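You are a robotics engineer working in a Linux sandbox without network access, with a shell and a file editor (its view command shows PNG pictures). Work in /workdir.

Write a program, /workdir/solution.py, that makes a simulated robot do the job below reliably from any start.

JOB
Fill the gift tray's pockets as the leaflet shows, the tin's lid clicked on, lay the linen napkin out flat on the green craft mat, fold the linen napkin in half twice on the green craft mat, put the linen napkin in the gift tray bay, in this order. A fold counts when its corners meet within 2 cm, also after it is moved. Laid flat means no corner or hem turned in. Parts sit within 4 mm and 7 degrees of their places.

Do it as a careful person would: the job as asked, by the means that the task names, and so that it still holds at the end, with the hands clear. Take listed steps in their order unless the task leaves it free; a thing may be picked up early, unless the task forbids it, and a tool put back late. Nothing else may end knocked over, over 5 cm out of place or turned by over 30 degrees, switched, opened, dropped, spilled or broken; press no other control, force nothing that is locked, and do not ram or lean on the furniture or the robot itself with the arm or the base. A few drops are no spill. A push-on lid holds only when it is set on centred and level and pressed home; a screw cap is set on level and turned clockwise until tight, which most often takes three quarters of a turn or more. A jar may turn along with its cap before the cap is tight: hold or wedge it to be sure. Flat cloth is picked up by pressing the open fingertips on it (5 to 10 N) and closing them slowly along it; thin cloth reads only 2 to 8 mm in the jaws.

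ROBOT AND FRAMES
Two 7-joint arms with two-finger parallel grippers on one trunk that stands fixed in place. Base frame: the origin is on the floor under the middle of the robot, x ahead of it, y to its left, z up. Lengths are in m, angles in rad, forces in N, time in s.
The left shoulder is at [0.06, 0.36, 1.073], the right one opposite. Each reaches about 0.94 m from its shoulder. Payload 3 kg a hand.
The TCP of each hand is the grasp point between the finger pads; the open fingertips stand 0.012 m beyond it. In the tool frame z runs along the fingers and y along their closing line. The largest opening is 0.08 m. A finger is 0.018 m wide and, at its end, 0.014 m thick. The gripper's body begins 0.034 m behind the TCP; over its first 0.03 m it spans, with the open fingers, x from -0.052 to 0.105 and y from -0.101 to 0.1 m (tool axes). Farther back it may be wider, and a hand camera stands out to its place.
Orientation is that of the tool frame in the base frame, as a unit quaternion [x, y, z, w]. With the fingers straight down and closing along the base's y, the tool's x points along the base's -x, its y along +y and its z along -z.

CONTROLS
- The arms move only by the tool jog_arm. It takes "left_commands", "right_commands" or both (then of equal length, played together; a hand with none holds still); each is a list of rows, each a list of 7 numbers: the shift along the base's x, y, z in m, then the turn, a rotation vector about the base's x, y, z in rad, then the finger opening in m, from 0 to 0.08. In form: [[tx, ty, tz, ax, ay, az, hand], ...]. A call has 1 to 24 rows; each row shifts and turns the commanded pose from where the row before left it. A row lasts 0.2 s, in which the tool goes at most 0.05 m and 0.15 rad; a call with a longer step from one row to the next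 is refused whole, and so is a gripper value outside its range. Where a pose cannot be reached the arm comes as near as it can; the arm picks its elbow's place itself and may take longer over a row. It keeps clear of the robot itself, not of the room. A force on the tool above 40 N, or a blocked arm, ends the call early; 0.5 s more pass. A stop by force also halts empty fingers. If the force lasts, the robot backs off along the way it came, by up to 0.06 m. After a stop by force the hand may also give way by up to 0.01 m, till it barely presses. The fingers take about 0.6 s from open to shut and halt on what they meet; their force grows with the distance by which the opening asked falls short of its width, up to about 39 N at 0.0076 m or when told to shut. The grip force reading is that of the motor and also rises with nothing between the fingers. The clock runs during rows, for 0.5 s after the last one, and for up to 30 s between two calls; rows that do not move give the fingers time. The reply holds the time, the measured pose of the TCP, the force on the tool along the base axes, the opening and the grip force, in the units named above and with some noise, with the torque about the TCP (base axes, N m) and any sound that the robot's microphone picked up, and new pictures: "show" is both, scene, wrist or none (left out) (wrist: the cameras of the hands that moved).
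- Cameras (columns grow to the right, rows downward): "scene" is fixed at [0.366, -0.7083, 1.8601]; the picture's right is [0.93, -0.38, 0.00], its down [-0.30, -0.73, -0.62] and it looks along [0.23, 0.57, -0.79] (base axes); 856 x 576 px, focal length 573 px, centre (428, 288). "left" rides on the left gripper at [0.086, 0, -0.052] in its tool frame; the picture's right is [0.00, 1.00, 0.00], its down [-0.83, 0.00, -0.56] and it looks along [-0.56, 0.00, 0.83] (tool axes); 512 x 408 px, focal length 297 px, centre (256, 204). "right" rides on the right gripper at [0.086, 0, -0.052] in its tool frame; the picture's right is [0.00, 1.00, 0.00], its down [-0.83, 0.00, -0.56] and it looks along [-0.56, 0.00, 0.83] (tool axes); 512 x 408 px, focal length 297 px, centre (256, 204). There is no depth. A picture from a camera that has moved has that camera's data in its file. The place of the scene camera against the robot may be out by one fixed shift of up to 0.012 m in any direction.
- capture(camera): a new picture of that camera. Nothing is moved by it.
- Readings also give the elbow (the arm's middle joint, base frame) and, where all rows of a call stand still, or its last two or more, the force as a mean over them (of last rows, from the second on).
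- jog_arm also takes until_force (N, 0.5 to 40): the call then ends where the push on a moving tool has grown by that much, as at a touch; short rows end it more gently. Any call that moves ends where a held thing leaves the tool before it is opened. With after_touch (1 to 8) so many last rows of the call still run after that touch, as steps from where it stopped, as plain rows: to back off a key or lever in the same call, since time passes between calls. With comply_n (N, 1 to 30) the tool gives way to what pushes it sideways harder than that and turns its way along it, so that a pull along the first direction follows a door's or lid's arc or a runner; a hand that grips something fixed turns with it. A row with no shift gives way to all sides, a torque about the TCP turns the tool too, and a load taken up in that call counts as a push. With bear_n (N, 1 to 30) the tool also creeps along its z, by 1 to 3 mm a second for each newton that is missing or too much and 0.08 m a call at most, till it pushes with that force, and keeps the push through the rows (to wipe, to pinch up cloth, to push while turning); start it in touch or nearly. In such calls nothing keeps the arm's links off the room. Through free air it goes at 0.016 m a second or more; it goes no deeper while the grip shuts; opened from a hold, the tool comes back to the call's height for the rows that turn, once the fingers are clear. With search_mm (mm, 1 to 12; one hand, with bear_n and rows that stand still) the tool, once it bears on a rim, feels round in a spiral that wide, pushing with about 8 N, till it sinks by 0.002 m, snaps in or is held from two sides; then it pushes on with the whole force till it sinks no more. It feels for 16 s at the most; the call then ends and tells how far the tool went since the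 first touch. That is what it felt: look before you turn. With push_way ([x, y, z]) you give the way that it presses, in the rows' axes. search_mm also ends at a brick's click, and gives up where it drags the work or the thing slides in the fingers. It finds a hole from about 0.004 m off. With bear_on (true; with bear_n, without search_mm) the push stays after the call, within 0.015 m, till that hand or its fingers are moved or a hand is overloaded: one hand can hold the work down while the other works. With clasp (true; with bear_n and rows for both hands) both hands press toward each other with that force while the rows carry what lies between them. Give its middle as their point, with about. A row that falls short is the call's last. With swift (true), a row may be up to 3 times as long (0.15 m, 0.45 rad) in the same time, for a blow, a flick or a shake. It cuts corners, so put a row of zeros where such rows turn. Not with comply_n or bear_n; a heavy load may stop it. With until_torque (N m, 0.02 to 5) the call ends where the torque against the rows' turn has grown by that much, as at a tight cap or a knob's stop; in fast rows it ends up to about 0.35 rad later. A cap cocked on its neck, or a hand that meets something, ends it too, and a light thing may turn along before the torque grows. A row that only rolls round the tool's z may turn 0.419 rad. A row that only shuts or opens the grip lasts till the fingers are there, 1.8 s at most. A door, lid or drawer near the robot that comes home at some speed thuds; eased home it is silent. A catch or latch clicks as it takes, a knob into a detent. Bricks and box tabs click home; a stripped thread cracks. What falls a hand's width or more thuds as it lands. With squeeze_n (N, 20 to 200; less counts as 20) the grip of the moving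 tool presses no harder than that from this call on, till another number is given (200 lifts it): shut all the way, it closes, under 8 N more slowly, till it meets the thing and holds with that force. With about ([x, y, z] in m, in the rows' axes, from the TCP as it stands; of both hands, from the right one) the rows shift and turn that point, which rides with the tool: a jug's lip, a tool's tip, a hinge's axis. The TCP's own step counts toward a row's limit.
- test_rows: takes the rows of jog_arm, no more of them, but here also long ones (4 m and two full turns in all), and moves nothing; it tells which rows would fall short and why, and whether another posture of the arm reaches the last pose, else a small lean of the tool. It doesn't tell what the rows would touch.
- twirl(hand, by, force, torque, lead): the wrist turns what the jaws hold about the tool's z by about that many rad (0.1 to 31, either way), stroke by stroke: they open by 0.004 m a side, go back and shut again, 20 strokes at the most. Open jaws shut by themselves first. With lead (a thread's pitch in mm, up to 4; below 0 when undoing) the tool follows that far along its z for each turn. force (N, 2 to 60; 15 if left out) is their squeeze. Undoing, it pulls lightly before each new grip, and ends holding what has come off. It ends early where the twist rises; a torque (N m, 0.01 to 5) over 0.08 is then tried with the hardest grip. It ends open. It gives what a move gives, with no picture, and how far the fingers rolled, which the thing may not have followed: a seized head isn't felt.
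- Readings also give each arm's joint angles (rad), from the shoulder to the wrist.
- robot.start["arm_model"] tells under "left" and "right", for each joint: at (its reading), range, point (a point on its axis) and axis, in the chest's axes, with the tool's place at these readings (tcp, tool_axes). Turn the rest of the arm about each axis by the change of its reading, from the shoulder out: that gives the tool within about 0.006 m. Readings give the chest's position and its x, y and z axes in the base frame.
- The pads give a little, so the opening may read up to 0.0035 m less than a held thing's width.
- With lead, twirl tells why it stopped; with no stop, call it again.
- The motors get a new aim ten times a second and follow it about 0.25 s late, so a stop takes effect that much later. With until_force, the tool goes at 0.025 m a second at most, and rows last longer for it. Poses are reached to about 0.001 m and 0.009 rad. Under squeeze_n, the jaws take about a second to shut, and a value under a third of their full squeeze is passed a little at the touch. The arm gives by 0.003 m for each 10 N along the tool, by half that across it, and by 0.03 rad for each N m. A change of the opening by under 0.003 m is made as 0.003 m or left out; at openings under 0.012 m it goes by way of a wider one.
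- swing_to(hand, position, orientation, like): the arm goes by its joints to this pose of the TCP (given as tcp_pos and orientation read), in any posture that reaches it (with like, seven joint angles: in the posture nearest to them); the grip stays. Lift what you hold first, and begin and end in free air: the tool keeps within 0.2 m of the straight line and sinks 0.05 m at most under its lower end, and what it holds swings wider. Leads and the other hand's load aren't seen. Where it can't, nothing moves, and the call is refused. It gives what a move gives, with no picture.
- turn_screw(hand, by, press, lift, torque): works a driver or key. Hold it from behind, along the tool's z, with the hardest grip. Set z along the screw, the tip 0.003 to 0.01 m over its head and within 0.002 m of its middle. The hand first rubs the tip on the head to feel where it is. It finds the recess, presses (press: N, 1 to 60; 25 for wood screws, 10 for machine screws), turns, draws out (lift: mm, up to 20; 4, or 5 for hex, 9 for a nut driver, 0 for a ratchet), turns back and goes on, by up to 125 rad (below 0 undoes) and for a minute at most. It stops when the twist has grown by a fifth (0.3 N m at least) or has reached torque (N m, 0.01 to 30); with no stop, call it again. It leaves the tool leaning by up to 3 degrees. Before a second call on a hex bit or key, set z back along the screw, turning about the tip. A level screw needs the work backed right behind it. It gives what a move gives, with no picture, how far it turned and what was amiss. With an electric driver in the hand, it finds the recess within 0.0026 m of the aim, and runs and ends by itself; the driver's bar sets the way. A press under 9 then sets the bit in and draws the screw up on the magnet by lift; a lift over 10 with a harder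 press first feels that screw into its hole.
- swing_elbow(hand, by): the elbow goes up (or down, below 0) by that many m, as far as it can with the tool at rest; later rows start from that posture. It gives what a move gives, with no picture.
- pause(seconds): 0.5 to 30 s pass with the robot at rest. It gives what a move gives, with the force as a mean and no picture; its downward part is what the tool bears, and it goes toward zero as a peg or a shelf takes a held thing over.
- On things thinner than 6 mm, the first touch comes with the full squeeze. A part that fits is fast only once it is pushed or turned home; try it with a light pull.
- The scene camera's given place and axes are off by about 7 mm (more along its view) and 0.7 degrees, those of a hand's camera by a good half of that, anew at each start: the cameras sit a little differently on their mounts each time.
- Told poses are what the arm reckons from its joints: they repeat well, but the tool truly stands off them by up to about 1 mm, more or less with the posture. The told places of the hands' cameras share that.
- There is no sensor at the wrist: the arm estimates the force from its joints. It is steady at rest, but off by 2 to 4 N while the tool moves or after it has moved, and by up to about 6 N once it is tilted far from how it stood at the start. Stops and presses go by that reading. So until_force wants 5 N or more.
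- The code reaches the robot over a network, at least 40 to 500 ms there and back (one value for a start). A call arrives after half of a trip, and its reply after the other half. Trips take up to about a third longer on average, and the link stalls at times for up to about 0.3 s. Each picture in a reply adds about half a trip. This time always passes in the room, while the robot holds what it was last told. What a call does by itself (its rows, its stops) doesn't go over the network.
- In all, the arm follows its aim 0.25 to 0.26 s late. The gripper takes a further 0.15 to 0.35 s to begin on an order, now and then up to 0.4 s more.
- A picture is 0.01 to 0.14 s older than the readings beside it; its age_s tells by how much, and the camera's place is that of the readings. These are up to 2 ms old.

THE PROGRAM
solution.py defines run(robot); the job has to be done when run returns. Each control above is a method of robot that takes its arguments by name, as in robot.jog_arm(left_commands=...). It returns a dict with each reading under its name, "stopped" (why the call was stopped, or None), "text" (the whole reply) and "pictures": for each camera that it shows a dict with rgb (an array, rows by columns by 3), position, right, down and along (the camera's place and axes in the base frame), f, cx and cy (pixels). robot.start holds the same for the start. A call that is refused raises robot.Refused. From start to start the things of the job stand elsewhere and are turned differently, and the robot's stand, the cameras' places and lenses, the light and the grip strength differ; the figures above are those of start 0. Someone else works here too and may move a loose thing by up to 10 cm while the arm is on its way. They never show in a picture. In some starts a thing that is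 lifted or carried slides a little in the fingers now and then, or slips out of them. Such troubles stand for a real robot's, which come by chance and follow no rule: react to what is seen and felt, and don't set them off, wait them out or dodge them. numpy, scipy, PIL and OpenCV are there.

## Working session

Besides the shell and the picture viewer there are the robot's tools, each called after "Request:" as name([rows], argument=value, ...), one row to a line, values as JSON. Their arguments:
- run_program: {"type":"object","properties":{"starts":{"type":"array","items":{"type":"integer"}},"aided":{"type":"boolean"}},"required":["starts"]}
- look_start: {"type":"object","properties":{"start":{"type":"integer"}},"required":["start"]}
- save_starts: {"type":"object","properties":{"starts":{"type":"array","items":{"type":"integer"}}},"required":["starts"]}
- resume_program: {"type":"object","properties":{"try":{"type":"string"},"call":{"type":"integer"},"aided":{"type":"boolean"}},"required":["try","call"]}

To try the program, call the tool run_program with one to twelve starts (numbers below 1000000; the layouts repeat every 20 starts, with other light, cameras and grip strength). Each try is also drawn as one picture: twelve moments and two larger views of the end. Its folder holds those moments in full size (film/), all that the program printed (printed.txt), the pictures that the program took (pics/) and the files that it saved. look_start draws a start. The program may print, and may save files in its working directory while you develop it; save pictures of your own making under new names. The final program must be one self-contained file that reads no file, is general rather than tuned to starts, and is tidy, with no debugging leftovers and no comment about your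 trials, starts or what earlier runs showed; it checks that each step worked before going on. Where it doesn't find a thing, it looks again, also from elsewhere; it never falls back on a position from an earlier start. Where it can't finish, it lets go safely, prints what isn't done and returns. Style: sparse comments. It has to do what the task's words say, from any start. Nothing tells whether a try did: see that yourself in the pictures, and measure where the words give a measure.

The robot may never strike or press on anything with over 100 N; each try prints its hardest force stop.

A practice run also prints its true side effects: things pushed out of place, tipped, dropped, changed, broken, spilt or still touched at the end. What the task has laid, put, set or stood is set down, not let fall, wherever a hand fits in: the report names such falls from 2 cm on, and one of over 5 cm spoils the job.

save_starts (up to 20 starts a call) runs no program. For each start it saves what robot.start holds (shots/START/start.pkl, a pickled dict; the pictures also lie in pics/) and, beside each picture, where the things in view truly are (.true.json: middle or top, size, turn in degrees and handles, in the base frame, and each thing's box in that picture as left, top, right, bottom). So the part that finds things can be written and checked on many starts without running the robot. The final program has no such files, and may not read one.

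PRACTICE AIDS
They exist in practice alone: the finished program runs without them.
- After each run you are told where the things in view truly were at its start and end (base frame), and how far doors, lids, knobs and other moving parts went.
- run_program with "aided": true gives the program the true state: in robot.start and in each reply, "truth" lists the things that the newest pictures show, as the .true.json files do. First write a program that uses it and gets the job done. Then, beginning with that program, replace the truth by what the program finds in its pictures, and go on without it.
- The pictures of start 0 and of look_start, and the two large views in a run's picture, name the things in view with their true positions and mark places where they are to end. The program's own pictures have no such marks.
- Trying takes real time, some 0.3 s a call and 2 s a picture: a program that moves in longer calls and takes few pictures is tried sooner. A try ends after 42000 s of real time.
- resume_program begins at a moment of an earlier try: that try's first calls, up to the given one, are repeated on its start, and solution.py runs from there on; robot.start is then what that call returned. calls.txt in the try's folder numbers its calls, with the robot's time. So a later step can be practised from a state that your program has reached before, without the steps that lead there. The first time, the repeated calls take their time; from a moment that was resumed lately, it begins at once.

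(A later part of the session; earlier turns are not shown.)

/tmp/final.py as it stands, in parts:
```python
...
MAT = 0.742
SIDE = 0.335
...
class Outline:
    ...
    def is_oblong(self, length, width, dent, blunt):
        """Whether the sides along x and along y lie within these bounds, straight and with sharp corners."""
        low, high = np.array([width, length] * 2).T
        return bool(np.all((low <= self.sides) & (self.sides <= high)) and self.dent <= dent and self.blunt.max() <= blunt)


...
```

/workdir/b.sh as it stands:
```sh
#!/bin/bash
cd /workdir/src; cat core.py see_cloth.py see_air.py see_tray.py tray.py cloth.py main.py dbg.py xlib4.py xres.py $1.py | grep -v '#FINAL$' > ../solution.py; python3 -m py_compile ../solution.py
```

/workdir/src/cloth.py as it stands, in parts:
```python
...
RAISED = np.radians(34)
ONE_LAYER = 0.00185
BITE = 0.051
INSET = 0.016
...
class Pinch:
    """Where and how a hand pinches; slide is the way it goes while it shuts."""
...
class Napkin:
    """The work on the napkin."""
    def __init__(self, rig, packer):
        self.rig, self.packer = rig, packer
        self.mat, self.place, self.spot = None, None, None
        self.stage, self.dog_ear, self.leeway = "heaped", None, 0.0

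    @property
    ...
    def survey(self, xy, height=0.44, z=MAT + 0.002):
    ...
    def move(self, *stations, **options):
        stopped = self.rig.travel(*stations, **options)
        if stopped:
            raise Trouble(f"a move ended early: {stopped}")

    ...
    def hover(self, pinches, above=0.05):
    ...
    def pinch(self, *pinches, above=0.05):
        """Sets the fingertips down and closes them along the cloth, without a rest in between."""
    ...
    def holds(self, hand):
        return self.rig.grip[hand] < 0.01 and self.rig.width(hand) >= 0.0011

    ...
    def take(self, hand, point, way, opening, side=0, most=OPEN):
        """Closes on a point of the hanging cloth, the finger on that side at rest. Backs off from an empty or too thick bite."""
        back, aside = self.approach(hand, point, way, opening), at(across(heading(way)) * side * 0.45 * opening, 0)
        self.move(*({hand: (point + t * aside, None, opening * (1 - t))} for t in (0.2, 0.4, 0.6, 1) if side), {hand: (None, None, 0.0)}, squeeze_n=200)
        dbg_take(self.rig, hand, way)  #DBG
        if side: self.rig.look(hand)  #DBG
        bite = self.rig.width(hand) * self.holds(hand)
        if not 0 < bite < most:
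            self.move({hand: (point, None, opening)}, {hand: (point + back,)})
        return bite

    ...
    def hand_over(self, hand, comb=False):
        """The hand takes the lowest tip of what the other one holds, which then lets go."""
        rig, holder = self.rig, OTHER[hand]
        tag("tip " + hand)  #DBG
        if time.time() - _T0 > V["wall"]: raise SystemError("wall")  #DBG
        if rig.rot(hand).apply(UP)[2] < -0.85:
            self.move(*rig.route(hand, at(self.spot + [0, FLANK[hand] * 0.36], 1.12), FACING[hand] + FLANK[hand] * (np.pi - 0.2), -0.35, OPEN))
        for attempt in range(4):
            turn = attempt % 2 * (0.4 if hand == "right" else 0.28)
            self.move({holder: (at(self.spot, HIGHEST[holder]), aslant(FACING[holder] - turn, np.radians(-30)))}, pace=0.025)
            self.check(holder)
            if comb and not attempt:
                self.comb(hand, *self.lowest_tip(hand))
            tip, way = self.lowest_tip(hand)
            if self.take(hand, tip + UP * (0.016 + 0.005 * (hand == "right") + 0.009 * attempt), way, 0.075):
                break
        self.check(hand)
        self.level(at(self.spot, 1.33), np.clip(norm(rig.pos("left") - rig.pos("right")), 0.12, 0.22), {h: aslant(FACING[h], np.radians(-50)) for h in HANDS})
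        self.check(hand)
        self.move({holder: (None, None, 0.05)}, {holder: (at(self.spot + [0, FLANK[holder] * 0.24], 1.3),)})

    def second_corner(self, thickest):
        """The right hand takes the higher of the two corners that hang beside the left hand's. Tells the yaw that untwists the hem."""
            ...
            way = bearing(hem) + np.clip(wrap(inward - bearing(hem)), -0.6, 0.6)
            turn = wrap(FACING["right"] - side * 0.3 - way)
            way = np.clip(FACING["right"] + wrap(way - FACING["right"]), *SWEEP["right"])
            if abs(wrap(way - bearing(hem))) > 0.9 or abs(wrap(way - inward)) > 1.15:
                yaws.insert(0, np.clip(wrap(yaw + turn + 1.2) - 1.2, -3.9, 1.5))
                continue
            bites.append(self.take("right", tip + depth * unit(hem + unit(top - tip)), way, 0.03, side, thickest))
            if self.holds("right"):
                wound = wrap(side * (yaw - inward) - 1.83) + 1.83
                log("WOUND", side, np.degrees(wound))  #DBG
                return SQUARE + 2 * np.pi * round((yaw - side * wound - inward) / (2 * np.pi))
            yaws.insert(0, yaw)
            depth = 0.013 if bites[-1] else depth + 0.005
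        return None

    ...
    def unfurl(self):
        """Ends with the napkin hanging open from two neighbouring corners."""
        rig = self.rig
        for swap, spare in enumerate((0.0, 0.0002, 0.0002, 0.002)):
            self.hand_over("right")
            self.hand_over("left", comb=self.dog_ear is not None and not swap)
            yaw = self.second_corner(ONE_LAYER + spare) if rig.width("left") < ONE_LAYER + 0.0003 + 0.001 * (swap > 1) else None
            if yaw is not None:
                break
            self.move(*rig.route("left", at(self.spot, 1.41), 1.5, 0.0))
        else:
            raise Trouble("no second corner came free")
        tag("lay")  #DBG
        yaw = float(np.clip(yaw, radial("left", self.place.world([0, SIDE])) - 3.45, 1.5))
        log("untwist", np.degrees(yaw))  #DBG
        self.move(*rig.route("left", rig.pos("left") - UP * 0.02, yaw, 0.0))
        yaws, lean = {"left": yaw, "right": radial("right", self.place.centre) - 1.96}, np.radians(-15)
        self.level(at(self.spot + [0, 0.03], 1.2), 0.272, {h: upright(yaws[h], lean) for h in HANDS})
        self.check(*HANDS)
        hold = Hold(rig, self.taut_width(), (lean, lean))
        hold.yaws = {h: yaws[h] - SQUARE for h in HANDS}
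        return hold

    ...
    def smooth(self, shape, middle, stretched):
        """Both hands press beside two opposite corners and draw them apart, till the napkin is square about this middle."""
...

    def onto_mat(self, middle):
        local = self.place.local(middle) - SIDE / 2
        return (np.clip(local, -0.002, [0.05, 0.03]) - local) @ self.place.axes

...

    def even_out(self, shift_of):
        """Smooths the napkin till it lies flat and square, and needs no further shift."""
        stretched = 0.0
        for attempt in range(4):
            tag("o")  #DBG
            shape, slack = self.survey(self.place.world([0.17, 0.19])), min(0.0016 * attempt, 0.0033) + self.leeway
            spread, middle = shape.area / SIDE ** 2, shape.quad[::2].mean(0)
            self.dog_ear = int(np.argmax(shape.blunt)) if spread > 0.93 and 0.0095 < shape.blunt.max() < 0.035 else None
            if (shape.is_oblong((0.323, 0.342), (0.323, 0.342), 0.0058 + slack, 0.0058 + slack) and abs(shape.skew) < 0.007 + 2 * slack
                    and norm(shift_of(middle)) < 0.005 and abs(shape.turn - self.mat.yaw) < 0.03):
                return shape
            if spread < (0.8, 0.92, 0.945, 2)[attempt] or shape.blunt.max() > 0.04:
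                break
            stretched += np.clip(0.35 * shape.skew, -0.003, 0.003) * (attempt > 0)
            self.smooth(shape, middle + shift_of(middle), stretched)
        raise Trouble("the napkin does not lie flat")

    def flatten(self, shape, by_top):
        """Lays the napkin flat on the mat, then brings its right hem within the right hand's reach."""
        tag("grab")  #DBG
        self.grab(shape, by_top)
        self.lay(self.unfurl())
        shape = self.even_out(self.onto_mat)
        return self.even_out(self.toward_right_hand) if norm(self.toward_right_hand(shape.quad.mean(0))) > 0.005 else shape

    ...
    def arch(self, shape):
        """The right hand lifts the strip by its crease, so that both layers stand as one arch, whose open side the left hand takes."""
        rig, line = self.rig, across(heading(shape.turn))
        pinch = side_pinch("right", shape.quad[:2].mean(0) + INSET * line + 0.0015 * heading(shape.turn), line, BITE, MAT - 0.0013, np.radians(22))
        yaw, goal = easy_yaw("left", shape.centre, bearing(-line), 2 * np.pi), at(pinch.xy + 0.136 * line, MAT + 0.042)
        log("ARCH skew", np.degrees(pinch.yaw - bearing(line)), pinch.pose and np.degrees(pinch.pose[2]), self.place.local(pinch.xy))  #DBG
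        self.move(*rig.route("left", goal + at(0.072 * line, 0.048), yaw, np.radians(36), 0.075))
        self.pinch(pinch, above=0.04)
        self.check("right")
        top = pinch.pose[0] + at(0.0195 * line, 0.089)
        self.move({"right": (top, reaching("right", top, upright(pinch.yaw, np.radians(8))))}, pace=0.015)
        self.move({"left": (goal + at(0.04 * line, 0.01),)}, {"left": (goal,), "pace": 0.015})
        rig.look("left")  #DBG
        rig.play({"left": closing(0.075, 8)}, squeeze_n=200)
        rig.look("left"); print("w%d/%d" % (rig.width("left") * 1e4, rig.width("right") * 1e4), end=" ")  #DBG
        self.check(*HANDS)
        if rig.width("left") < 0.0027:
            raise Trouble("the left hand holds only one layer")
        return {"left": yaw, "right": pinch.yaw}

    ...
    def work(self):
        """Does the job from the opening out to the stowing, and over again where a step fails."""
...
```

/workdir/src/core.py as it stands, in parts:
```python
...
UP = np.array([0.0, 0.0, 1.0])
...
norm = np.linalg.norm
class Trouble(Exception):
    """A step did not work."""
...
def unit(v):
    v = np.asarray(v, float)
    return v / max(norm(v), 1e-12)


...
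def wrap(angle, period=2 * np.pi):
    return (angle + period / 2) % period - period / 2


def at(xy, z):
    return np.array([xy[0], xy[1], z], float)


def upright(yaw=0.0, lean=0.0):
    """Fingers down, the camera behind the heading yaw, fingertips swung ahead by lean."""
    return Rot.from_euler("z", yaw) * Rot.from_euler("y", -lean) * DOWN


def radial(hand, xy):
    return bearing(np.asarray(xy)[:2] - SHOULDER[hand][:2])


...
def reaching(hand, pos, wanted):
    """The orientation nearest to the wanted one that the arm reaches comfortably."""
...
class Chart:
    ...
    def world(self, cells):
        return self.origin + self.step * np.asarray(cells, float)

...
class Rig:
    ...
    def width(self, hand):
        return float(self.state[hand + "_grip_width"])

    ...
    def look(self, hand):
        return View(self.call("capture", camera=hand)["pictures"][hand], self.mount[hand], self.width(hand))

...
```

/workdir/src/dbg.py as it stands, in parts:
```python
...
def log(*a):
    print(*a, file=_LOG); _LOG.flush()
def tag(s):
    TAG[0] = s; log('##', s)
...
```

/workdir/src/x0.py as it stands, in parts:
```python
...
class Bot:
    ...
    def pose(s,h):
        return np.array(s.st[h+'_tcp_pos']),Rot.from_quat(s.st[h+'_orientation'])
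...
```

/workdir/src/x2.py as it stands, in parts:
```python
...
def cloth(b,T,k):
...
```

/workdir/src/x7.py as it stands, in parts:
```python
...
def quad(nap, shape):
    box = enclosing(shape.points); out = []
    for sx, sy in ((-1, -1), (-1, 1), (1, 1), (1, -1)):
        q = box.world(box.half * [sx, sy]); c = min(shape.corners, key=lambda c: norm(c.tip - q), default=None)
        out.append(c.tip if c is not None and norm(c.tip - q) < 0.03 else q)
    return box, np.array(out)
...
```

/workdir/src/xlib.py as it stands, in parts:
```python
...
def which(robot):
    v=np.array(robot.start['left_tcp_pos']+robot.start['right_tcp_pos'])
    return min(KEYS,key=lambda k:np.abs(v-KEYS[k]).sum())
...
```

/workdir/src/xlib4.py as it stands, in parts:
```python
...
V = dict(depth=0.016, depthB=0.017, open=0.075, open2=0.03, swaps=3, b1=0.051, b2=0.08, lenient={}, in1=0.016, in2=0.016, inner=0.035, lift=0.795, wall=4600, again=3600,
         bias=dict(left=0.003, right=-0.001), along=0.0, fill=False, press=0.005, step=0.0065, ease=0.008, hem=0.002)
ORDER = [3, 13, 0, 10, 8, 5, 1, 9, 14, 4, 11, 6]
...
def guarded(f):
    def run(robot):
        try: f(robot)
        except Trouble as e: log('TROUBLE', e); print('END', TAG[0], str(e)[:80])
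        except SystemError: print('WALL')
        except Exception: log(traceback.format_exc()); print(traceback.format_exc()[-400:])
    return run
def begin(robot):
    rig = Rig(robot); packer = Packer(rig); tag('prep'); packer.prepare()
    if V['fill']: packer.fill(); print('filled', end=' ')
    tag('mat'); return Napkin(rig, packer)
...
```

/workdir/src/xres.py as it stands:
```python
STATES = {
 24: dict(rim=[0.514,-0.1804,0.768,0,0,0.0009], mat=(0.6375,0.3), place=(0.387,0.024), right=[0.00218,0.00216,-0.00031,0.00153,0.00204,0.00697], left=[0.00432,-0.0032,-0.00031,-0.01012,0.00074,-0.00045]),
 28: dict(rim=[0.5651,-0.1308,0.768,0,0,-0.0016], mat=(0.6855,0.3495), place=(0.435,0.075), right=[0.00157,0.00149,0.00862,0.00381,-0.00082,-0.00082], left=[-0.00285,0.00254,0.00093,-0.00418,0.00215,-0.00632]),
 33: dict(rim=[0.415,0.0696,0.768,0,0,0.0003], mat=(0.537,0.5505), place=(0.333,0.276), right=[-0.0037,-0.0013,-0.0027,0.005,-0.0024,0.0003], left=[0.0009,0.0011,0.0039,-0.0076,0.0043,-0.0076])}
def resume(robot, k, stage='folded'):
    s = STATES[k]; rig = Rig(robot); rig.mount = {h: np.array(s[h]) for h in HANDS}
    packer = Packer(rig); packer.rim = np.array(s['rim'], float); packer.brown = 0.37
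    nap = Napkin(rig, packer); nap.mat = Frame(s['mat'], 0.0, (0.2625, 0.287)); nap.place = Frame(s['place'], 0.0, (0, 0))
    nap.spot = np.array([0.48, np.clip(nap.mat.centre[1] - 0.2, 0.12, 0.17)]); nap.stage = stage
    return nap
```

```bash
cd /workdir; cat > an33.py <<'E'
import sys,re,glob,numpy as np
for r in sorted(sum([glob.glob('runs/'+x) for x in sys.argv[1].split(',')],[])):
    L=open(r+'/log.txt').read().splitlines(); out=[]; tag=''; fresh=False
    for i,l in enumerate(L):
        if l.startswith('## '): tag=l[3:]
        if l.startswith('TAKE'):
            m=re.search(r'g(\S+) (\S+)N',L[i-1])
            if float(m[1])>0.001: out.append('%s%d/%d'%('B' if tag=='B' else l[5],round(float(m[1])*1e4),float(m[2])))
        if l.startswith('## lay'): fresh=True
        if l.startswith('SHAPE o ') and fresh: out.append('='+re.search(r'open ([\d.]+)',l)[1][1:]+' |'); fresh=False
    if out: print(r[5:].replace('_start','/'),*out)
E
python3 an33.py '051*,053*,054*'
```

```text
051/40 r17/34 l17/33 B17/34 =.97 |
051/43 r18/31 l18/32 B22/31 B22/32 B22/32 =.49 | r21/32 l18/31 B18/32 =.95 |
051/44 r21/24 l18/44 B16/44 =.99 |
051/45 r18/27 l18/27 B18/28 =.99 |
051/48 r19/29 l19/29 B26/2 B26/11 B22/29 =.42 |
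051/49 r17/36 l20/35 r17/36 l17/35 B17/36 =.98 |
051/50 r18/28 l18/28 B18/29 =.54 | r18/29 l18/28 B18/29 =.97 |
051/51 r18/38 l18/38 r18/37 l18/38 B18/10 =.98 |
051/53 r17/43 l17/44 r17/43 l16/43 B20/44 =.3 | r18/43
051/54 r18/21 l18/21 B19/21 =.49 | r21/20 l18/20 B18/5 =.98 |
053/60 r18/26 l18/25 B19/3 B18/8 =.98 | r21/25 l22/25 r18/25 l18/25 B18/4 =.99 |
053/61 r20/34 l18/34 r18/35 l20/34 B18/34 =.97 |
053/63 r17/30 l17/30 B17/12 =.92 | r17/29 l17/30 B17/10 =.88 | r17/30 l17/30 B17/29 =.96 | r17/29 l17/30 r17/29 l17/30 B19/2 =.92 |
053/64 r18/37 l18/38 B18/38 =.97 | r16/38 l18/38 B16/37 =.98 |
053/65 r16/37 l14/36 r16/37 l18/36 r16/37 l18/36 B18/36 r16/37 l18/36 B18/36 =.96 |
053/66 r19/22 l20/21 r19/23 l19/23 B20/1 =.88 | r24/23 l22/22 r24/23 l19/23 B24/23 B26/2 r19/22 l19/23 r19/23 l19/23 r17/23 l19/22
053/68 r15/32 l19/33 B22/16 B22/33 r19/33 l19/33 B19/33 =.51 | r19/33 l19/32 B19/33 B15/33 =.97 | r31/33 l19/32 B19/33 B19/32 r19/32 l19/32 r19/33 l19/32 r19/32 l19/32
053/69 r16/19 l18/22 B25/7 r18/21 l20/22 B20/4 =.81 | r18/22 l18/21 B20/3 B18/22 =.88 |
053/70 r17/34 l18/33 r18/33 l18/34 r18/33 l17/34 r18/33 l18/33 B23/11 =.35 | r18/34 l17/34 B19/3 B17/34 =.94 | r18/34 l17/34 r18/34 l18/34 B18/8 =.96 |
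053/71 r18/19 l18/19 B16/20 =.98 | r18/20 l18/20 B18/19 =.98 |
053/73 r17/41 l21/42 B19/41 B19/42 r17/41 l17/41 B19/37 =.83 | r19/41 l17/41 B19/6 B17/42 =.98 |
053/74 r15/36 l19/35 B22/36 r19/36 l19/36 r19/35 l19/35 B19/15 =.94 |
054/80 r16/38 l19/38 B19/5 B19/17 r16/39 l19/38 r19/38 l19/38 B19/4 =.98 |
054/82 r16/44 l19/44 B22/43 B22/44 r16/43 l19/43 B16/44 =.9 | r16/44 l19/44 r16/43 l19/44 B19/0 r19/44 l19/43 B16/44 =.93 | r22/43 l19/43 B19/43 B19/3 r22/44 l16/44 B22/44 B22/43 r19/44 l16/44 B16/44 =.96 | r19/44 l16/43 B16/44 =.25 |
054/83 r18/24 l18/24 r18/25 l18/25 B18/24 =.95 |
054/84 r18/41 l16/42 B20/2 B16/41 =.88 | r16/41 l16/42 B20/3 B18/20 =.97 | r22/41 l22/41 r22/42 l22/42 r22/41 l23/42 r22/42 l20/42 B16/41 =.97 | r16/41 l16/42 r18/41 l16/41 B23/9 B16/42 =.68 |
054/86 r16/26 l18/26 B18/17 =.97 | r18/27 l18/26 r18/27 l18/26 B18/27 =.87 | r18/27 l16/27 B20/3 B18/27 =.37 | r18/27 l18/27 B24/4 B23/10 r18/26 l18/27 B18/27 =.96 |
054/87 r20/21 l20/20 B20/4 B20/20 r20/21 l20/21 B23/3 B23/20 r20/20 l20/19 B20/21 =.94 | r20/20 l20/20 B23/4 B23/21 r20/21 l20/21 r20/20 l20/20 B20/20 =.97 | r20/20 l20/21 B20/20 B20/21 r20/20 l20/21 r20/21 l20/19 r20/21
054/89 r21/36 l18/36 B21/1 B18/4 =.94 | r18/36 l18/37 r18/37 l18/36 B18/6 =.99 | r18/37 l18/36 B18/6 =.94 | r18/36 l18/37 r18/37 l18/37 B21/2 B18/37 =.47 | r18/36 l18/36 B18/37 =.95 | r18/37 l18/37
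054/90 r17/24 l17/25 B17/25 =.97 |
054/93 r19/26 l19/26 B21/0 B19/25 r19/26 l19/26 r19/25 l19/26 B25/4 B25/11 r19/26 l19/26 B19/25 =.98 |
054/94 r16/25 r22/24 l19/24 B19/0 r19/24 l19/25 r19/22 l16/24 r19/25 l16/25 B19/6 =.98 | r19/25 l19/25 r19/25 l19/24 r19/24 l19/25 B19/8 =.98 | r19/25 l19/24 B22/24 B16/25 =.98 |
054/95 r18/37 l18/37 B20/2 B17/38 =.97 |
054/96 r19/37 l19/37 B19/3 B19/36 r19/36 l19/36 r19/36 l19/37 B19/37 =.98 |
```

```bash
cd /workdir; cat > an34.py <<'E'
import sys,re,glob,numpy as np
for r in sorted(sum([glob.glob('runs/'+x) for x in sys.argv[1].split(',')],[])):
    L=open(r+'/log.txt').read().splitlines(); tag=''
    for i,l in enumerate(L):
        if l.startswith('## '): tag=l[3:]
        if l.startswith('TAKE') and tag=='B':
            m=re.search(r'g(\S+) (\S+)N',L[i-1])
            if float(m[1])>0.001 and float(m[2])<16:
                nx=[re.search(r' R \[.*?g(\S+) (\S+)N',x) for x in L[i:i+40]]
                nx=['%d/%d'%(round(float(x[1])*1e4),float(x[2])) for x in nx if x][:5]
                if float(nx[0].split('/')[0])<100: print(r[5:].replace('_start','/'),m[1],m[2],nx)
E
python3 an34.py '051*,053*,054*'; grep -n "def travel" -A48 src/core.py
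```

```text
051/51 0.0018 10.2 ['18/10', '18/10', '18/10', '18/10', '18/10']
051/54 0.0018 5.9 ['18/6', '18/6', '18/6', '18/6', '18/6']
053/60 0.0018 8.4 ['18/8', '18/8', '18/8', '18/8', '18/8']
053/60 0.0018 4.5 ['18/4', '18/4', '18/4', '18/4', '18/4']
053/63 0.0017 12.5 ['17/13', '17/13', '17/13', '19/13', '17/13']
053/63 0.0017 10.1 ['17/10', '17/10', '17/9', '17/11', '17/10']
053/63 0.0019 2.7 ['19/2', '19/2', '17/30', '17/29', '17/29']
053/66 0.002 1.8 ['20/1', '20/1', '20/1', '17/23', '17/23']
053/69 0.002 4.7 ['20/4', '23/4', '25/6', '29/6', '31/6']
053/70 0.0023 11.9 ['25/12', '28/13', '29/14', '30/14', '30/14']
053/70 0.0018 8.9 ['18/9', '18/8', '18/8', '18/8', '18/8']
053/74 0.0019 15.1 ['19/15', '19/14', '19/15', '19/15', '19/15']
054/80 0.0019 4.1 ['19/3', '19/3', '19/3', '19/4', '19/3']
054/82 0.0019 0.0 ['0/34', '496/0', '496/0', '496/0', '496/0']
054/89 0.0018 4.1 ['18/4', '18/4', '18/4', '18/3', '18/4']
054/89 0.0018 6.1 ['18/6', '18/6', '18/6', '18/5', '18/6']
054/89 0.0018 6.0 ['18/6', '18/6', '18/6', '21/7', '18/6']
054/94 0.0019 6.7 ['19/6', '19/7', '19/6', '19/7', '19/6']
054/94 0.0019 8.8 ['19/8', '19/8', '19/8', '19/8', '19/8']
236:    def travel(self, *stations, pace=0.048, **options):
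237-        """Each station maps hands to (position, orientation, opening); None keeps a value."""
238-        hands = [h for h in HANDS if any(h in s for s in stations)]
239-        now = dict(self.aim)
240-        rows = {h: [] for h in hands}
241-        for station in stations:
242-            steps = {}
243-            for h in hands:
244-                pos, rot, grip = (*station.get(h, ()), None, None, None)[:3]
245-                pos = now[h][0] if pos is None else np.asarray(pos, float)
246-                rot = now[h][1] if rot is None else rot
247-                if grip is not None:
248-                    self.grip[h] = float(np.clip(grip, 0.0, OPEN))
249-                steps[h] = np.r_[pos - now[h][0], (rot * now[h][1].inv()).as_rotvec()]
250-                now[h] = pos, rot
251-            need = max(max(norm(s[:3]) / station.get("pace", pace), norm(s[3:]) / 0.145) for s in steps.values())
252-            n = max(int(np.ceil(need)), station.get("rows", 1))
253-            for h in hands:
254-                rows[h] += [np.r_[steps[h] / n, self.grip[h]]] * n
255-        return self.play(rows, **options)
256-
257-    def route(self, hand, pos, yaw, lean=None, grip=None):
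258-        """Stations of a straight move in which the wrist turns the way its joint allows."""
259-        start, pos, yaw0 = self.pos(hand), np.asarray(pos, float), self.yaw(hand)
260-        goal = reaching(hand, pos, upright(yaw)) if lean is None else upright(yaw, lean)
261-        tilt0 = (upright(yaw0).inv() * self.rot(hand)).as_rotvec()
262-        tilt1 = (upright(yaw).inv() * goal).as_rotvec()
263-        n = int(np.ceil(abs(yaw - yaw0) / 1.4)) or 1
264-        return [{hand: (start + t * (pos - start),
265-                        upright(yaw0 + t * (yaw - yaw0)) * Rot.from_rotvec(tilt0 + t * (tilt1 - tilt0)), grip)}
266-                for t in np.arange(1, n + 1) / n]
267-
268-    def untwist(self, hand):
269-        """High above the bench, brings the arm back to its plain posture if it has left it."""
270-        q = self.joints(hand)
271-        if self.pos(hand)[2] > 1.0 and max(abs(q[2]), abs(q[4]) / 1.5) > 0.7:
272-            try:
273-                self.call("swing_to", hand=hand, position=self.aim[hand][0].tolist(), orientation=self.aim[hand][1].as_quat().tolist(),
274-                          like=[radial(hand, self.pos(hand)) * (-1 if hand == "left" else 1), 0.0, 0.0, q[3], 0.0, q[5], q[6]])
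275-            except Trouble:
276-                log("REFUSED swing")  #DBG
277-                return
278-            self.settle(hand)
279-
280-    def go(self, hand, pos=None, rot=None, grip=None, **options):
281-        return self.travel({hand: (pos, rot, grip)}, **options)
282-
283-
284-def viewpoint(camera, yaw, lean):
```

```bash
cd /workdir; for s in 89 94 93; do awk -v s=$s '/^## /{t=$0} /stopped/ && !/until_force/ {print s, t, substr($0,1,420)}' runs/054_start$s/log.txt; done; sed -n 165,236p src/core.py
```

```text
89 ## grab 516 t895.4 w4629 jog {'squeeze_n': 200} L [0.4239, 0.3672, 0.7562] F[-0.5, 2.0, 0.0] g0.0021 37.0N q[-0.03, 0.34, -0.0, 2.78, -0.06, 0.02, 0.07] stops so far: 1, the hardest at 40 N stopped in row 15 (left hand): the force on the tool passed its limit at 40 N (the readings are from after the stop); the commanded pose is now the measured one
93 ## lid TROUBLE a move ended early: stopped in row 1 (right hand): the force on the tool changed by as much as was asked; the commanded pose now lies on the row's line, as far along as the tool got

# ---------------------------------------------------------------- the robot

class Rig:
    """Both arms, moved through absolute poses."""

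    def __init__(self, robot):
        self.robot = robot
        self.state = dict(robot.start)
        self.grip = {h: OPEN for h in HANDS}
        self.mount = {h: np.zeros(6) for h in HANDS}
        self.heard = ""
        dbg_init(self)  #DBG
        self.aim = {h: (self.pos(h), self.rot(h)) for h in HANDS}

    def call(self, control, **arguments):
        try:
            reply = getattr(self.robot, control)(**arguments)
        except self.robot.Refused as refusal:
            raise Trouble(f"{control} was refused: {refusal}") from refusal
        self.state.update(reply)
        self.heard += "".join(line for line in reply["text"].lower().splitlines() if "sound" in line or "heard" in line)
        dbg_call(self, control, arguments, reply)  #DBG
        return reply

    def pos(self, hand):
        return np.array(self.state[hand + "_tcp_pos"], float)

    def rot(self, hand):
        return Rot.from_quat(self.state[hand + "_orientation"])

    def force(self, hand):
        return np.array(self.state[hand + "_contact_force"], float)

    def width(self, hand):
        return float(self.state[hand + "_grip_width"])

    def joints(self, hand):
        return np.array(self.state[hand + "_joint angles"], float)

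    def yaw(self, hand):
        """The hand's yaw, unwrapped the way its last joint stands."""
        y = self.rot(hand).apply([0, 1, 0])
        rough = radial(hand, self.pos(hand)) + self.joints(hand)[6] * (1 if hand == "left" else -1)
        return rough + wrap(bearing(y) - np.pi / 2 - rough)

    def look(self, hand):
        return View(self.call("capture", camera=hand)["pictures"][hand], self.mount[hand], self.width(hand))

    def play(self, rows, **options):
        """Sends rows in as many calls as needed; returns why they stopped, or None."""
        for first in range(0, len(next(iter(rows.values()))), 24):
            batch = {h: np.array(r[first:first + 24], float) for h, r in rows.items()}
            stopped = self.call("jog_arm", **{h + "_commands": r.tolist() for h, r in batch.items()}, **options)["stopped"]
            for h, r in batch.items():
                pos, rot = self.aim[h]
                for row in r:
                    pos, rot = pos + row[:3], Rot.from_rotvec(row[3:6]) * rot
                self.aim[h], self.grip[h] = (pos, rot), float(r[-1, 6])
                if not stopped and (norm(pos - self.pos(h)) > 0.014 or (rot * self.rot(h).inv()).magnitude() > 0.12):
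                    stopped = "fell short"
                    log("FELL SHORT", h, pos)  #DBG
            if stopped:
                self.aim.update({h: (self.pos(h), self.rot(h)) for h in rows})
                return stopped
        return None

    def settle(self, *hands):
        """At rest in free air, the measured pose is the commanded one."""
        self.aim.update({h: (self.pos(h), self.rot(h)) for h in hands})

    def travel(self, *stations, pace=0.048, **options):
```

```bash
cd /workdir; grep -n -B7 -A6 "^516 t895" runs/054_start89/log.txt | cut -c1-230; grep -n "stops so far" runs/054_start94/log.txt | head -2 | cut -c1-420; n=$(grep -n "stops so far" runs/054_start94/log.txt | head -1 | cut -d: -f1); sed -n "$((n-6)),$((n+3))p" runs/054_start94/log.txt | cut -c1-200
```

```text
750-## o0
751-512 t887.3 w4596 jog  L [0.5125, 0.2649, 1.1032] F[0.0, 2.0, 1.1] g0.0798 0.0N q[0.06, -0.06, 0.15, 2.01, 0.0, 1.54, 0.0]
752-513 pic left [[0.337, 0.083, 0.743], [0.435, 0.363, 0.747], [0.657, 0.421, 0.743], [0.673, 0.086, 0.744]] 0.94 0.764
753-SHAPE o0 [323, 334, 339, 316] skew -9 dent 33.7 blunt [3, 1, 5, 44] area 0.935 at [-6, 7] open 0.94 true [297, 336, 335, 229] -100 z [1, 2, 1, 5] top 22
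754-## grab
755-514 t889.9 w4602 jog  L [0.4231, 0.3678, 0.8343] F[0.0, 0.3, 0.9] g0.0598 0.1N q[-0.06, 0.02, 0.04, 2.83, -0.01, 0.29, 0.01]
756-515 t891.2 w4605 jog  L [0.4235, 0.3681, 0.7711] F[-0.3, 1.0, 1.0] g0.0598 0.1N q[-0.04, 0.27, 0.0, 2.79, -0.07, 0.09, 0.05]
757:516 t895.4 w4629 jog {'squeeze_n': 200} L [0.4239, 0.3672, 0.7562] F[-0.5, 2.0, 0.0] g0.0021 37.0N q[-0.03, 0.34, -0.0, 2.78, -0.06, 0.02, 0.07] stops so far: 1, the hardest at 40 N stopped in row 15 (left hand): the force on 
758-517 pic left [[0.326, 0.105, 0.743], [0.426, 0.367, 0.769], [0.646, 0.434, 0.743], [0.663, 0.099, 0.744]] 0.88 0.779
759-518 t896.8 w4641 jog  L [0.4242, 0.3672, 0.78] F[-0.3, 1.4, -1.6] g0.0021 37.2N q[-0.05, 0.24, 0.02, 2.8, -0.05, 0.09, 0.06] stops so far: 1, the hardest at 40 N
760-519 t899.1 w4656 jog  L [0.4299, 0.3461, 1.0] F[-0.9, 1.9, 0.0] g0.0021 36.9N q[-0.03, -0.45, 0.07, 2.73, 0.04, 0.86, 0.03] stops so far: 1, the hardest at 40 N
761-520 t901.5 w4674 jog  L [0.4585, 0.2378, 1.2499] F[-0.4, 0.4, -0.4] g0.0021 37.3N q[-0.01, -0.46, 0.23, 2.06, 0.11, 1.52, 0.5] stops so far: 1, the hardest at 40 N
762-521 t904.6 w4694 jog  L [0.4806, 0.1499, 1.4994] F[2.2, 3.1, -0.7] g0.0018 37.0N q[-0.09, -0.29, 0.11, 1.58, 1.09, 1.69, 1.82] stops so far: 1, the hardest at 40 N
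763-## tip right
219:118 t167.3 w512 jog {'until_force': 12} R [0.4167, -0.1912, 0.7865] F[-0.7, -0.9, 1.0] g0.0265 25.0N q[0.37, 0.26, 0.05, 2.72, -0.08, 0.17, 0.5] stops so far: 1, the hardest at 40 N stopped in row 9 (right hand): the force on the tool passed its limit at 40 N (the readings are from after the stop); the commanded pose is now the measured one
221:119 t168.5 w518 jog  R [0.4167, -0.1912, 0.7865] F[-0.7, -0.9, 1.0] g0.0383 0.1N q[0.37, 0.26, 0.05, 2.72, -0.08, 0.17, 0.5] stops so far: 1, the hardest at 40 N
tray [-0.4372  0.2245  3.4879] 0.87
in hand vial 1.0 [-0.0228  0.8083  0.    ]
hand vial err [0.9 0.  0.1] true [0.417, -0.191, 0.845] [0.814, 0.876] tilt 0 
slid [-0.2275  0.3953  0.0926] [-0.3114  0.3502  0.0042]
116 t163.6 w492 jog  R [0.4172, -0.1915, 0.8486] F[1.4, 0.3, -0.3] g0.0265 25.2N q[0.35, 0.04, 0.09, 2.75, -0.01, 0.36, 0.45]
117 t164.8 w497 jog  R [0.4167, -0.1912, 0.8065] F[-0.9, -2.2, 2.1] g0.0265 25.1N q[0.36, 0.18, 0.07, 2.73, -0.06, 0.22, 0.49]
118 t167.3 w512 jog {'until_force': 12} R [0.4167, -0.1912, 0.7865] F[-0.7, -0.9, 1.0] g0.0265 25.0N q[0.37, 0.26, 0.05, 2.72, -0.08, 0.17, 0.5] stops so far: 1, the hardest at 40 N stopped in row 9 (
landed [0. 0.] [0.106  0.75   0.0995]
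119 t168.5 w518 jog  R [0.4167, -0.1912, 0.7865] F[-0.7, -0.9, 1.0] g0.0383 0.1N q[0.37, 0.26, 0.05, 2.72, -0.08, 0.17, 0.5] stops so far: 1, the hardest at 40 N
120 t170.0 w523 jog  R [0.4159, -0.1918, 0.88] F[0.6, -1.2, -0.6] g0.0383 0.0N q[0.34, -0.07, 0.1, 2.75, 0.02, 0.46, 0.43] stops so far: 1, the hardest at 40 N
```

```bash
cd /workdir; cp src/cloth.py src/cloth_v12.py; python3 - <<'E'
p='src/cloth.py'; s=open(p).read()
def rep(a,b):
    global s
    assert s.count(a)==1,(s.count(a),a); s=s.replace(a,b)
rep("ONE_LAYER = 0.00185\n","")
rep("""        self.stage, self.dog_ear, self.leeway = "heaped", None, 0.0
""","""        self.stage, self.dog_ear, self.leeway, self.bites = "heaped", None, 0.0, []

    @property
    def one_layer(self):
        \"\"\"What a single layer reads in the jaws.\"\"\"
        return float(np.median([bite for bite in self.bites if 0.00165 < bite < 0.00205] or [0.0018]))
""")
rep("""        bite = self.rig.width(hand) * self.holds(hand)
""","""        bite = self.rig.width(hand) * (self.holds(hand) and self.rig.state[hand + "_finger_force"] > 1)
""")
rep("""            if self.take(hand, tip + UP * (0.016 + 0.005 * (hand == "right") + 0.009 * attempt), way, 0.075):
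                break
""","""            self.bites.append(self.take(hand, tip + UP * (0.016 + 0.005 * (hand == "right") + 0.009 * attempt), way, 0.075))
            if self.bites[-1]:
                break
""")
rep("wrap(side * (yaw - inward) - 1.83) + 1.83","wrap(side * (yaw - inward) - 1.9) + 1.9")
rep("enumerate((0.0, 0.0002, 0.0002, 0.002))","enumerate((0.00007, 0.00017, 0.00027, 0.002))")
rep("""yaw = self.second_corner(ONE_LAYER + spare) if rig.width("left") < ONE_LAYER + 0.0003 + 0.001 * (swap > 1) else None""",
    """yaw = self.second_corner(self.one_layer + spare) if rig.width("left") < self.one_layer + 0.0001 + spare * (1 + swap) else None""")
rep("""    def onto_mat(self, middle):""","""    def iron(self, shape):
        \"\"\"The shut left fingers sweep each corner outward, press it flat and tug it to its place.\"\"\"
        tag("I")  #DBG
        middle = shape.quad.mean(0)
        for corner in shape.quad:
            out, yaw = unit(corner - middle), radial("left", corner)
            tug = 1.3 * np.clip(SIDE / 2 ** 0.5 - norm(corner - middle), 0, 0.012)
            inside, tip, tugged = presses = [Pinch("left", corner + out * by, yaw, 0.0) for by in (-0.042, -0.011, tug - 0.011)]
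            if all(p.pose for p in presses):
                self.hover([inside], 0.04)
                self.move(*({"left": (p.pose[0] + UP * 0.005, p.pose[1]), "pace": 0.01} for p in (inside, tip)), {"left": tip.pose[:2], "rows": 2},
                          {"left": tugged.pose[:2], "rows": 3}, {"left": (tugged.pose[0] + UP * 0.04,), "pace": 0.02})
                self.rig.look("left")  #DBG

    def onto_mat(self, middle):""")
a=s.index("    def even_out("); b=s.index("    def flatten(")
s=s[:a]+'''    def even_out(self, shift_of, ironed):
        """Smooths and irons the napkin till it lies flat and square, and needs no further shift."""
        stretched = 0.0
        for attempt in range(5):
            tag("o")  #DBG
            shape, slack = self.survey(self.place.world([0.17, 0.19])), min(0.0012 * attempt, 0.0035) + self.leeway
            spread, middle, sides = shape.area / SIDE ** 2, shape.quad[::2].mean(0), (0.324 - 2 * slack, 0.342)
            self.dog_ear = int(np.argmax(shape.blunt)) if spread > 0.93 and 0.0095 < shape.blunt.max() < 0.035 else None
            placed_well = norm(shift_of(middle)) < 0.005 and abs(shape.turn - self.mat.yaw) < 0.03
            if (ironed and placed_well and shape.is_oblong(sides, sides, 0.0058 + slack, 0.0052 + slack) and abs(shape.skew) < 0.007 + 4 * slack
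                    and min(shape.sides[:2] + shape.sides[2:]) > 2 * 0.3235):
                return shape
            if spread < (0.8, 0.9, 0.935, 0.945, 2)[attempt] or shape.blunt.max() > (0.04, 0.04, 0.015, 0.012, 0)[attempt]:
                break
            if not ironed and placed_well and spread > 0.93 and shape.blunt.max() < 0.0125 and shape.skew < 0.012:
                self.iron(shape)
                ironed = True
            else:
                stretched += np.clip(0.35 * shape.skew, -0.003, 0.003) * (attempt > 0)
                self.smooth(shape, middle + shift_of(middle), stretched)
        raise Trouble("the napkin does not lie flat")

'''+s[b:]
rep("shape = self.even_out(self.onto_mat)","shape = self.even_out(self.onto_mat, False)")
rep("self.even_out(self.toward_right_hand) if","self.even_out(self.toward_right_hand, True) if")
rep("""shape.quad[:2].mean(0) + INSET * line + 0.0015""","""shape.quad[:2].mean(0) + V["in2"] * line + 0.0015""")
rep("at(pinch.xy + 0.136 * line, MAT + 0.042)","""at(pinch.xy + (0.152 - V["in2"]) * line, MAT + 0.042)""")
rep("""        self.move({"right": (top, reaching("right", top, upright(pinch.yaw, np.radians(8))))}, pace=0.015)
""","""        self.move(*({"right": (top + UP * over, reaching("right", top + UP * over, upright(pinch.yaw, np.radians(8))))} for over in (V["over"], 0.0)), pace=0.015)
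""")
open(p,'w').write(s)
E
cat > src/x31.py <<'E'
def run(robot):
    k = which(robot); j = ORDER.index(k) % 3
    V.update(fill=False, lenient={}, wall=4300, again=9999, in2=(0.009, 0.009, 0.004)[j], over=(0.0, 0.02, 0.0)[j]); log(V); print('v%d' % j, end=' ')
    Napkin.stow = lambda self, shape: None
    Napkin.centre_in_bay = lambda self: None
    begin(robot).work()
run = guarded(run)
E
cat src/main.py; sed -n 150,164p src/core.py; ./b.sh x31 && timeout 900 python3 mock.py 3 1 13 2>&1 | tail -12 | cut -c1-250
```

```text
# ---------------------------------------------------------------- the job

def persist(step, times=3):
    for left in reversed(range(times)):
        try:
            return step()
        except SETBACKS as trouble:
            if not left:
                raise
            print(f"Trying again: {trouble}")


def run(robot):
    rig = Rig(robot)
    packer = Packer(rig)
    napkin = Napkin(rig, packer)
    try:
        tag("prep")  #DBG
        persist(packer.prepare)
        if V["fill"]:  #DBG
         persist(packer.fill, 2)  #DBG
        persist(packer.fill, 2)  #FINAL
        tag("mat"); print("filled", end=" ")  #DBG
        napkin.work()
        print("Done: the tray is filled and the folded napkin lies in its bay.")  #FINAL
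    except SETBACKS as trouble:
        log(traceback.format_exc())  #DBG
        undone = [f"seating the {part.name}" for part in PARTS if part not in packer.seated]
        undone += ["clicking the lid on"] * (not packer.clicked) + ["laying out, folding and stowing the napkin"]
        print(f"Stopped: {trouble}. Not done: {', '.join(undone)}.")
        with contextlib.suppress(Trouble):
            if napkin.place is None:
                packer.set_back()
            else:
                napkin.abandon()
        self.step = step
        self.origin = np.asarray(middle, float)[:2] - half
        n = np.round(2 * np.broadcast_to(half, 2) / step).astype(int) + 1
        self.xy = self.origin + step * np.stack(np.meshgrid(np.arange(n[0]), np.arange(n[1])), -1)

    def draw(self, view, image, z):
        points = np.concatenate([self.xy, np.full(self.xy.shape[:2] + (1,), z)], -1)
        return view.sample(image, view.project(points))

    def world(self, cells):
        return self.origin + self.step * np.asarray(cells, float)

    def cell(self, xy):
        return (np.asarray(xy, float) - self.origin) / self.step

start 3
v0 | ....!tip right d holds no cloth; | ....!tip right d holds no cloth; | ....!tip right d holds no cloth; | ....!tip right d holds no cloth; | ....!tip right d holds no cloth; | ....!tip right d holds no cloth; | ....!tip right d holds no cloth; | 
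 t 590
start 1
v0 | ....!tip right d holds no cloth; | ....!tip right d holds no cloth; | ....!tip right d holds no cloth; | ....!tip right d holds no cloth; | ....!tip right d holds no cloth; | ....!tip right d holds no cloth; | ....!tip right d holds no cloth; | 
 t 580
start 13
v1 | ....!tip right d holds no cloth; | ....!tip right d holds no cloth; | ....!tip right d holds no cloth; | ....!tip right d holds no cloth; | ....!tip right d holds no cloth; | ....!tip right d holds no cloth; | ....!tip right d holds no cloth; | 
 t 588
```

```bash
cd /workdir; grep -n "grip_width\|finger_force" mock.py | cut -c1-260
```

```text
23:                s.st[h+'_tcp_pos']=p.tolist(); s.st[h+'_orientation']=R.as_quat().tolist(); s.st[h+'_grip_width']=max(r[6],0.003 if s.g['TAG'][0]=='F2' else 0.002)
```

```bash
cd /workdir; sed -i "s/s.st\[h+'_grip_width'\]=max(r\[6\],0.003 if s.g\['TAG'\]\[0\]=='F2' else 0.002)/s.st[h+'_grip_width']=max(r[6],0.003 if s.g['TAG'][0]=='F2' else 0.002); s.st[h+'_finger_force']=30.0*(r[6]<0.002)/" mock.py; timeout 900 python3 mock.py 3 1 13 0 2>&1 | tail -12 | cut -c1-250; grep -c "^## I" mockdir/log.txt log.txt 2>/dev/null; sed -n 24,60p mock.py | cut -c1-220
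```

```text
v0 | .b20=100 =100 =100 =100 =100 o1:139+ w30/30 o2:442+ DONE@4 | .b20=100 =100 =100 =100 =100 o1:139+ w30/30 o2:442+ DONE@8 | .b20=100 =100 =100 =100 =100 o1:139+ w30/30 o2:442+ DONE@11 | .b20=100 =100 =100 =100 =100 o1:139+ w30/30 o2:442+ DONE@14 |
 t 1902
start 1
v0 | .b20=100 =100 =100 o1:139+ w30/30   ! F2 right [ 0.405 -0.177  0.943] 0.227 -0.63
o2:442+ DONE@2 | .b20=100 =100 o1:139+ w30/30 o2:442+ DONE@5 | .b20=100 =100 o1:139+ w30/30 o2:442+ DONE@8 | .b20=100 =100 o1:139+ w30/30 o2:442+ DONE@10 | .b20=100 =100 o1:139+ w30/30 o2:442+ DONE@13 | .b20=100 =100 o1:139+ w30/30 o2:442+ DONE@16 | 
 t 1646
start 13
v1 | .b20=100 =100 =100 o1:139+ w30/30 o2:442+ DONE@3 | .b20=100 =100 o1:139+ w30/30 o2:442+ DONE@5 | .b20=100 =100 o1:139+ w30/30 o2:442+ DONE@8 | .b20=100 =100 o1:139+ w30/30 o2:442+ DONE@11 | .b20=100 =100 o1:139+ w30/30 o2:442+ DONE@15 | .b20=100
 t 1664
start 0
v2 | .b20=100 =100 =100 o1:139+ w30/30 o2:442+ DONE@2 | .b20=100 =100 o1:139+ w30/30 o2:442+ DONE@6 | .b20=100 =100 o1:139+ w30/30 o2:442+ DONE@8 | .b20=100 =100 o1:139+ w30/30 o2:442+ DONE@11 | .b20=100 =100 o1:139+ w30/30 o2:442+ DONE@14 | .b20=100
 t 1641
mockdir/log.txt:8
                y=R.apply([0,1,0]); s.yaw[h]+=s.g['wrap'](np.arctan2(y[1],y[0])-np.pi/2-s.yaw[h])
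                q=list(s.st[h+'_joint angles']); q[6]=(s.yaw[h]-s.g['radial'](h,p))*(1 if h=='left' else -1); s.st[h+'_joint angles']=q
                d=s.g['stretch'](h,p,R)
                if h=='right' and p[2]<0.78: s.last=p[:2]
                if (not 0.24<d<0.705 or (not -3.64<q[6]<2.07 and R.apply([0,0,1])[2]<-0.8)) and (s.g['TAG'][0],h) not in s.said: s.said.add((s.g['TAG'][0],h)); print('  !',s.g['TAG'][0],h,p.round(3),round(d,3),round(q[6]
        W=[np.array(s.st[h+'_tcp_pos'])-0.19*Rot.from_quat(s.st[h+'_orientation']).apply([0,0,1]) for h in('left','right')]
        if np.linalg.norm(W[0]-W[1])<0.248: print('  ! wrists',s.g['TAG'][0],round(np.linalg.norm(W[0]-W[1]),3),np.round(s.st['left_tcp_pos'],3),np.round(s.st['right_tcp_pos'],3))
        s.st['t']+=0.5+0.2*len(rows or a.get('left_commands')); return s.rep()
    def pause(s,**a): return s.rep()
    def capture(s,camera):
        R=Rot.from_quat(s.st[camera+'_orientation']); pos=np.array(s.st[camera+'_tcp_pos'])+R.apply([0.086,0,-0.052])
        p=dict(position=pos,right=R.apply([0,1,0]),down=R.apply([-0.829,0,-0.559]),along=R.apply([-0.559,0,0.829]),f=297.,cx=256,cy=204,rgb=np.zeros((408,512,3),np.uint8))
        v=s.g['View'](p); xy=v.on_plane(np.stack(np.meshgrid(np.arange(512),np.arange(408)),-1),0.743)[...,:2]
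        im=p['rgb']; im[:]=(180,150,110); im[(np.abs(xy-s.M)<[0.265,0.29]).all(-1)]=(60,90,75)
        g=s.g; t=g['TAG'][0]; H=g['heading']; nap=g['NAP'][0]
        if t.startswith('tip') or t=='B':
            h='left' if t in('B','tip right') else 'right'; A=np.array(s.st[h+'_tcp_pos']); side=s.side; im[:]=(190,185,175)
            u=np.linspace(0,1,61); phi=s.yaw[h]+np.pi-side*3.7+side*u*7.5
            P=A+np.c_[(0.06-0.03*u)[:,None]*H(phi).T,-np.interp(u,[0,.3,.42,.5,.58,.7,1],[.275,.33,.38,.44,.38,.34,.32])]
            for i in sorted(range(60),key=lambda i:((pos-P[i])[:2]@H(phi[i])>0,-i)):
                out=(pos-P[i])[:2]@H(phi[i])>0; k=(1-0.9*u[i]) if out else 0.3
                cv2.fillConvexPoly(im,np.int32(v.project([A,P[i],P[i+1]])*16),tuple(np.array([170,80,55])*max(k,.3)),cv2.LINE_AA,4)
            s.T['linen napkin']['top_z']=0.75; s.T['linen napkin']['own_corners']=np.array([A,P[0],P[30],P[60]]).tolist(); cv2.imwrite('last.png',im[...,::-1])
        else:
            sq=np.array([[0,0],[1,0],[1,1],[0,1.]]); W=nap.place.world if nap.place else None
            poly=(s.M+[0.02,-0.5]+sq*0.15 if t in('mat','o0','refind') else W([.05,.02]+sq*[.165,.335]) if t=='o1' else W([.0,.003]+sq*[.335,.165])+g['into_reach'](W([.167,.019])) if t in('o1b','X')
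                  else W([.08,.1]+sq*.165) if t=='o2' else s.M+[-0.2-0.03*(not s.C),-0.52]+sq*0.167 if t=='o3' else s.M+[0.04,-0.28]+sq*0.167 if t=='o2b' else s.pl.world(sq*.331+[0.002,0.002]-(g['ROUND'][0]==1)*sq[:,::-1
            m=np.ones(xy.shape[:2],bool); c=poly.mean(0)
            for a,b in zip(poly,np.roll(poly,-1,0)):
                n=np.array([a[1]-b[1],b[0]-a[0]]); m&=((xy-a)@n)*((c-a)@n)>0
            im[m]=(140,68,48)
        return dict(s.rep(),pictures={camera:p})
if __name__=='__main__':
    src=open('/workdir/solution.py').read(); os.chdir('/workdir/mockdir')
    for k in map(int,sys.argv[1:]):
        g={}; exec(compile(src,'solution','exec'),g); g['NAP']=[]; g['ROUND']=[0]; t0=g['tag']; g['tag']=lambda t,g=g,t0=t0:(t0(t),g['ROUND'].__setitem__(0,g['ROUND'][0]+(t=='o')))
        init=g['Napkin'].__init__
```

```bash
cd /workdir; ./b.sh x31
```

```text
(no output)
```

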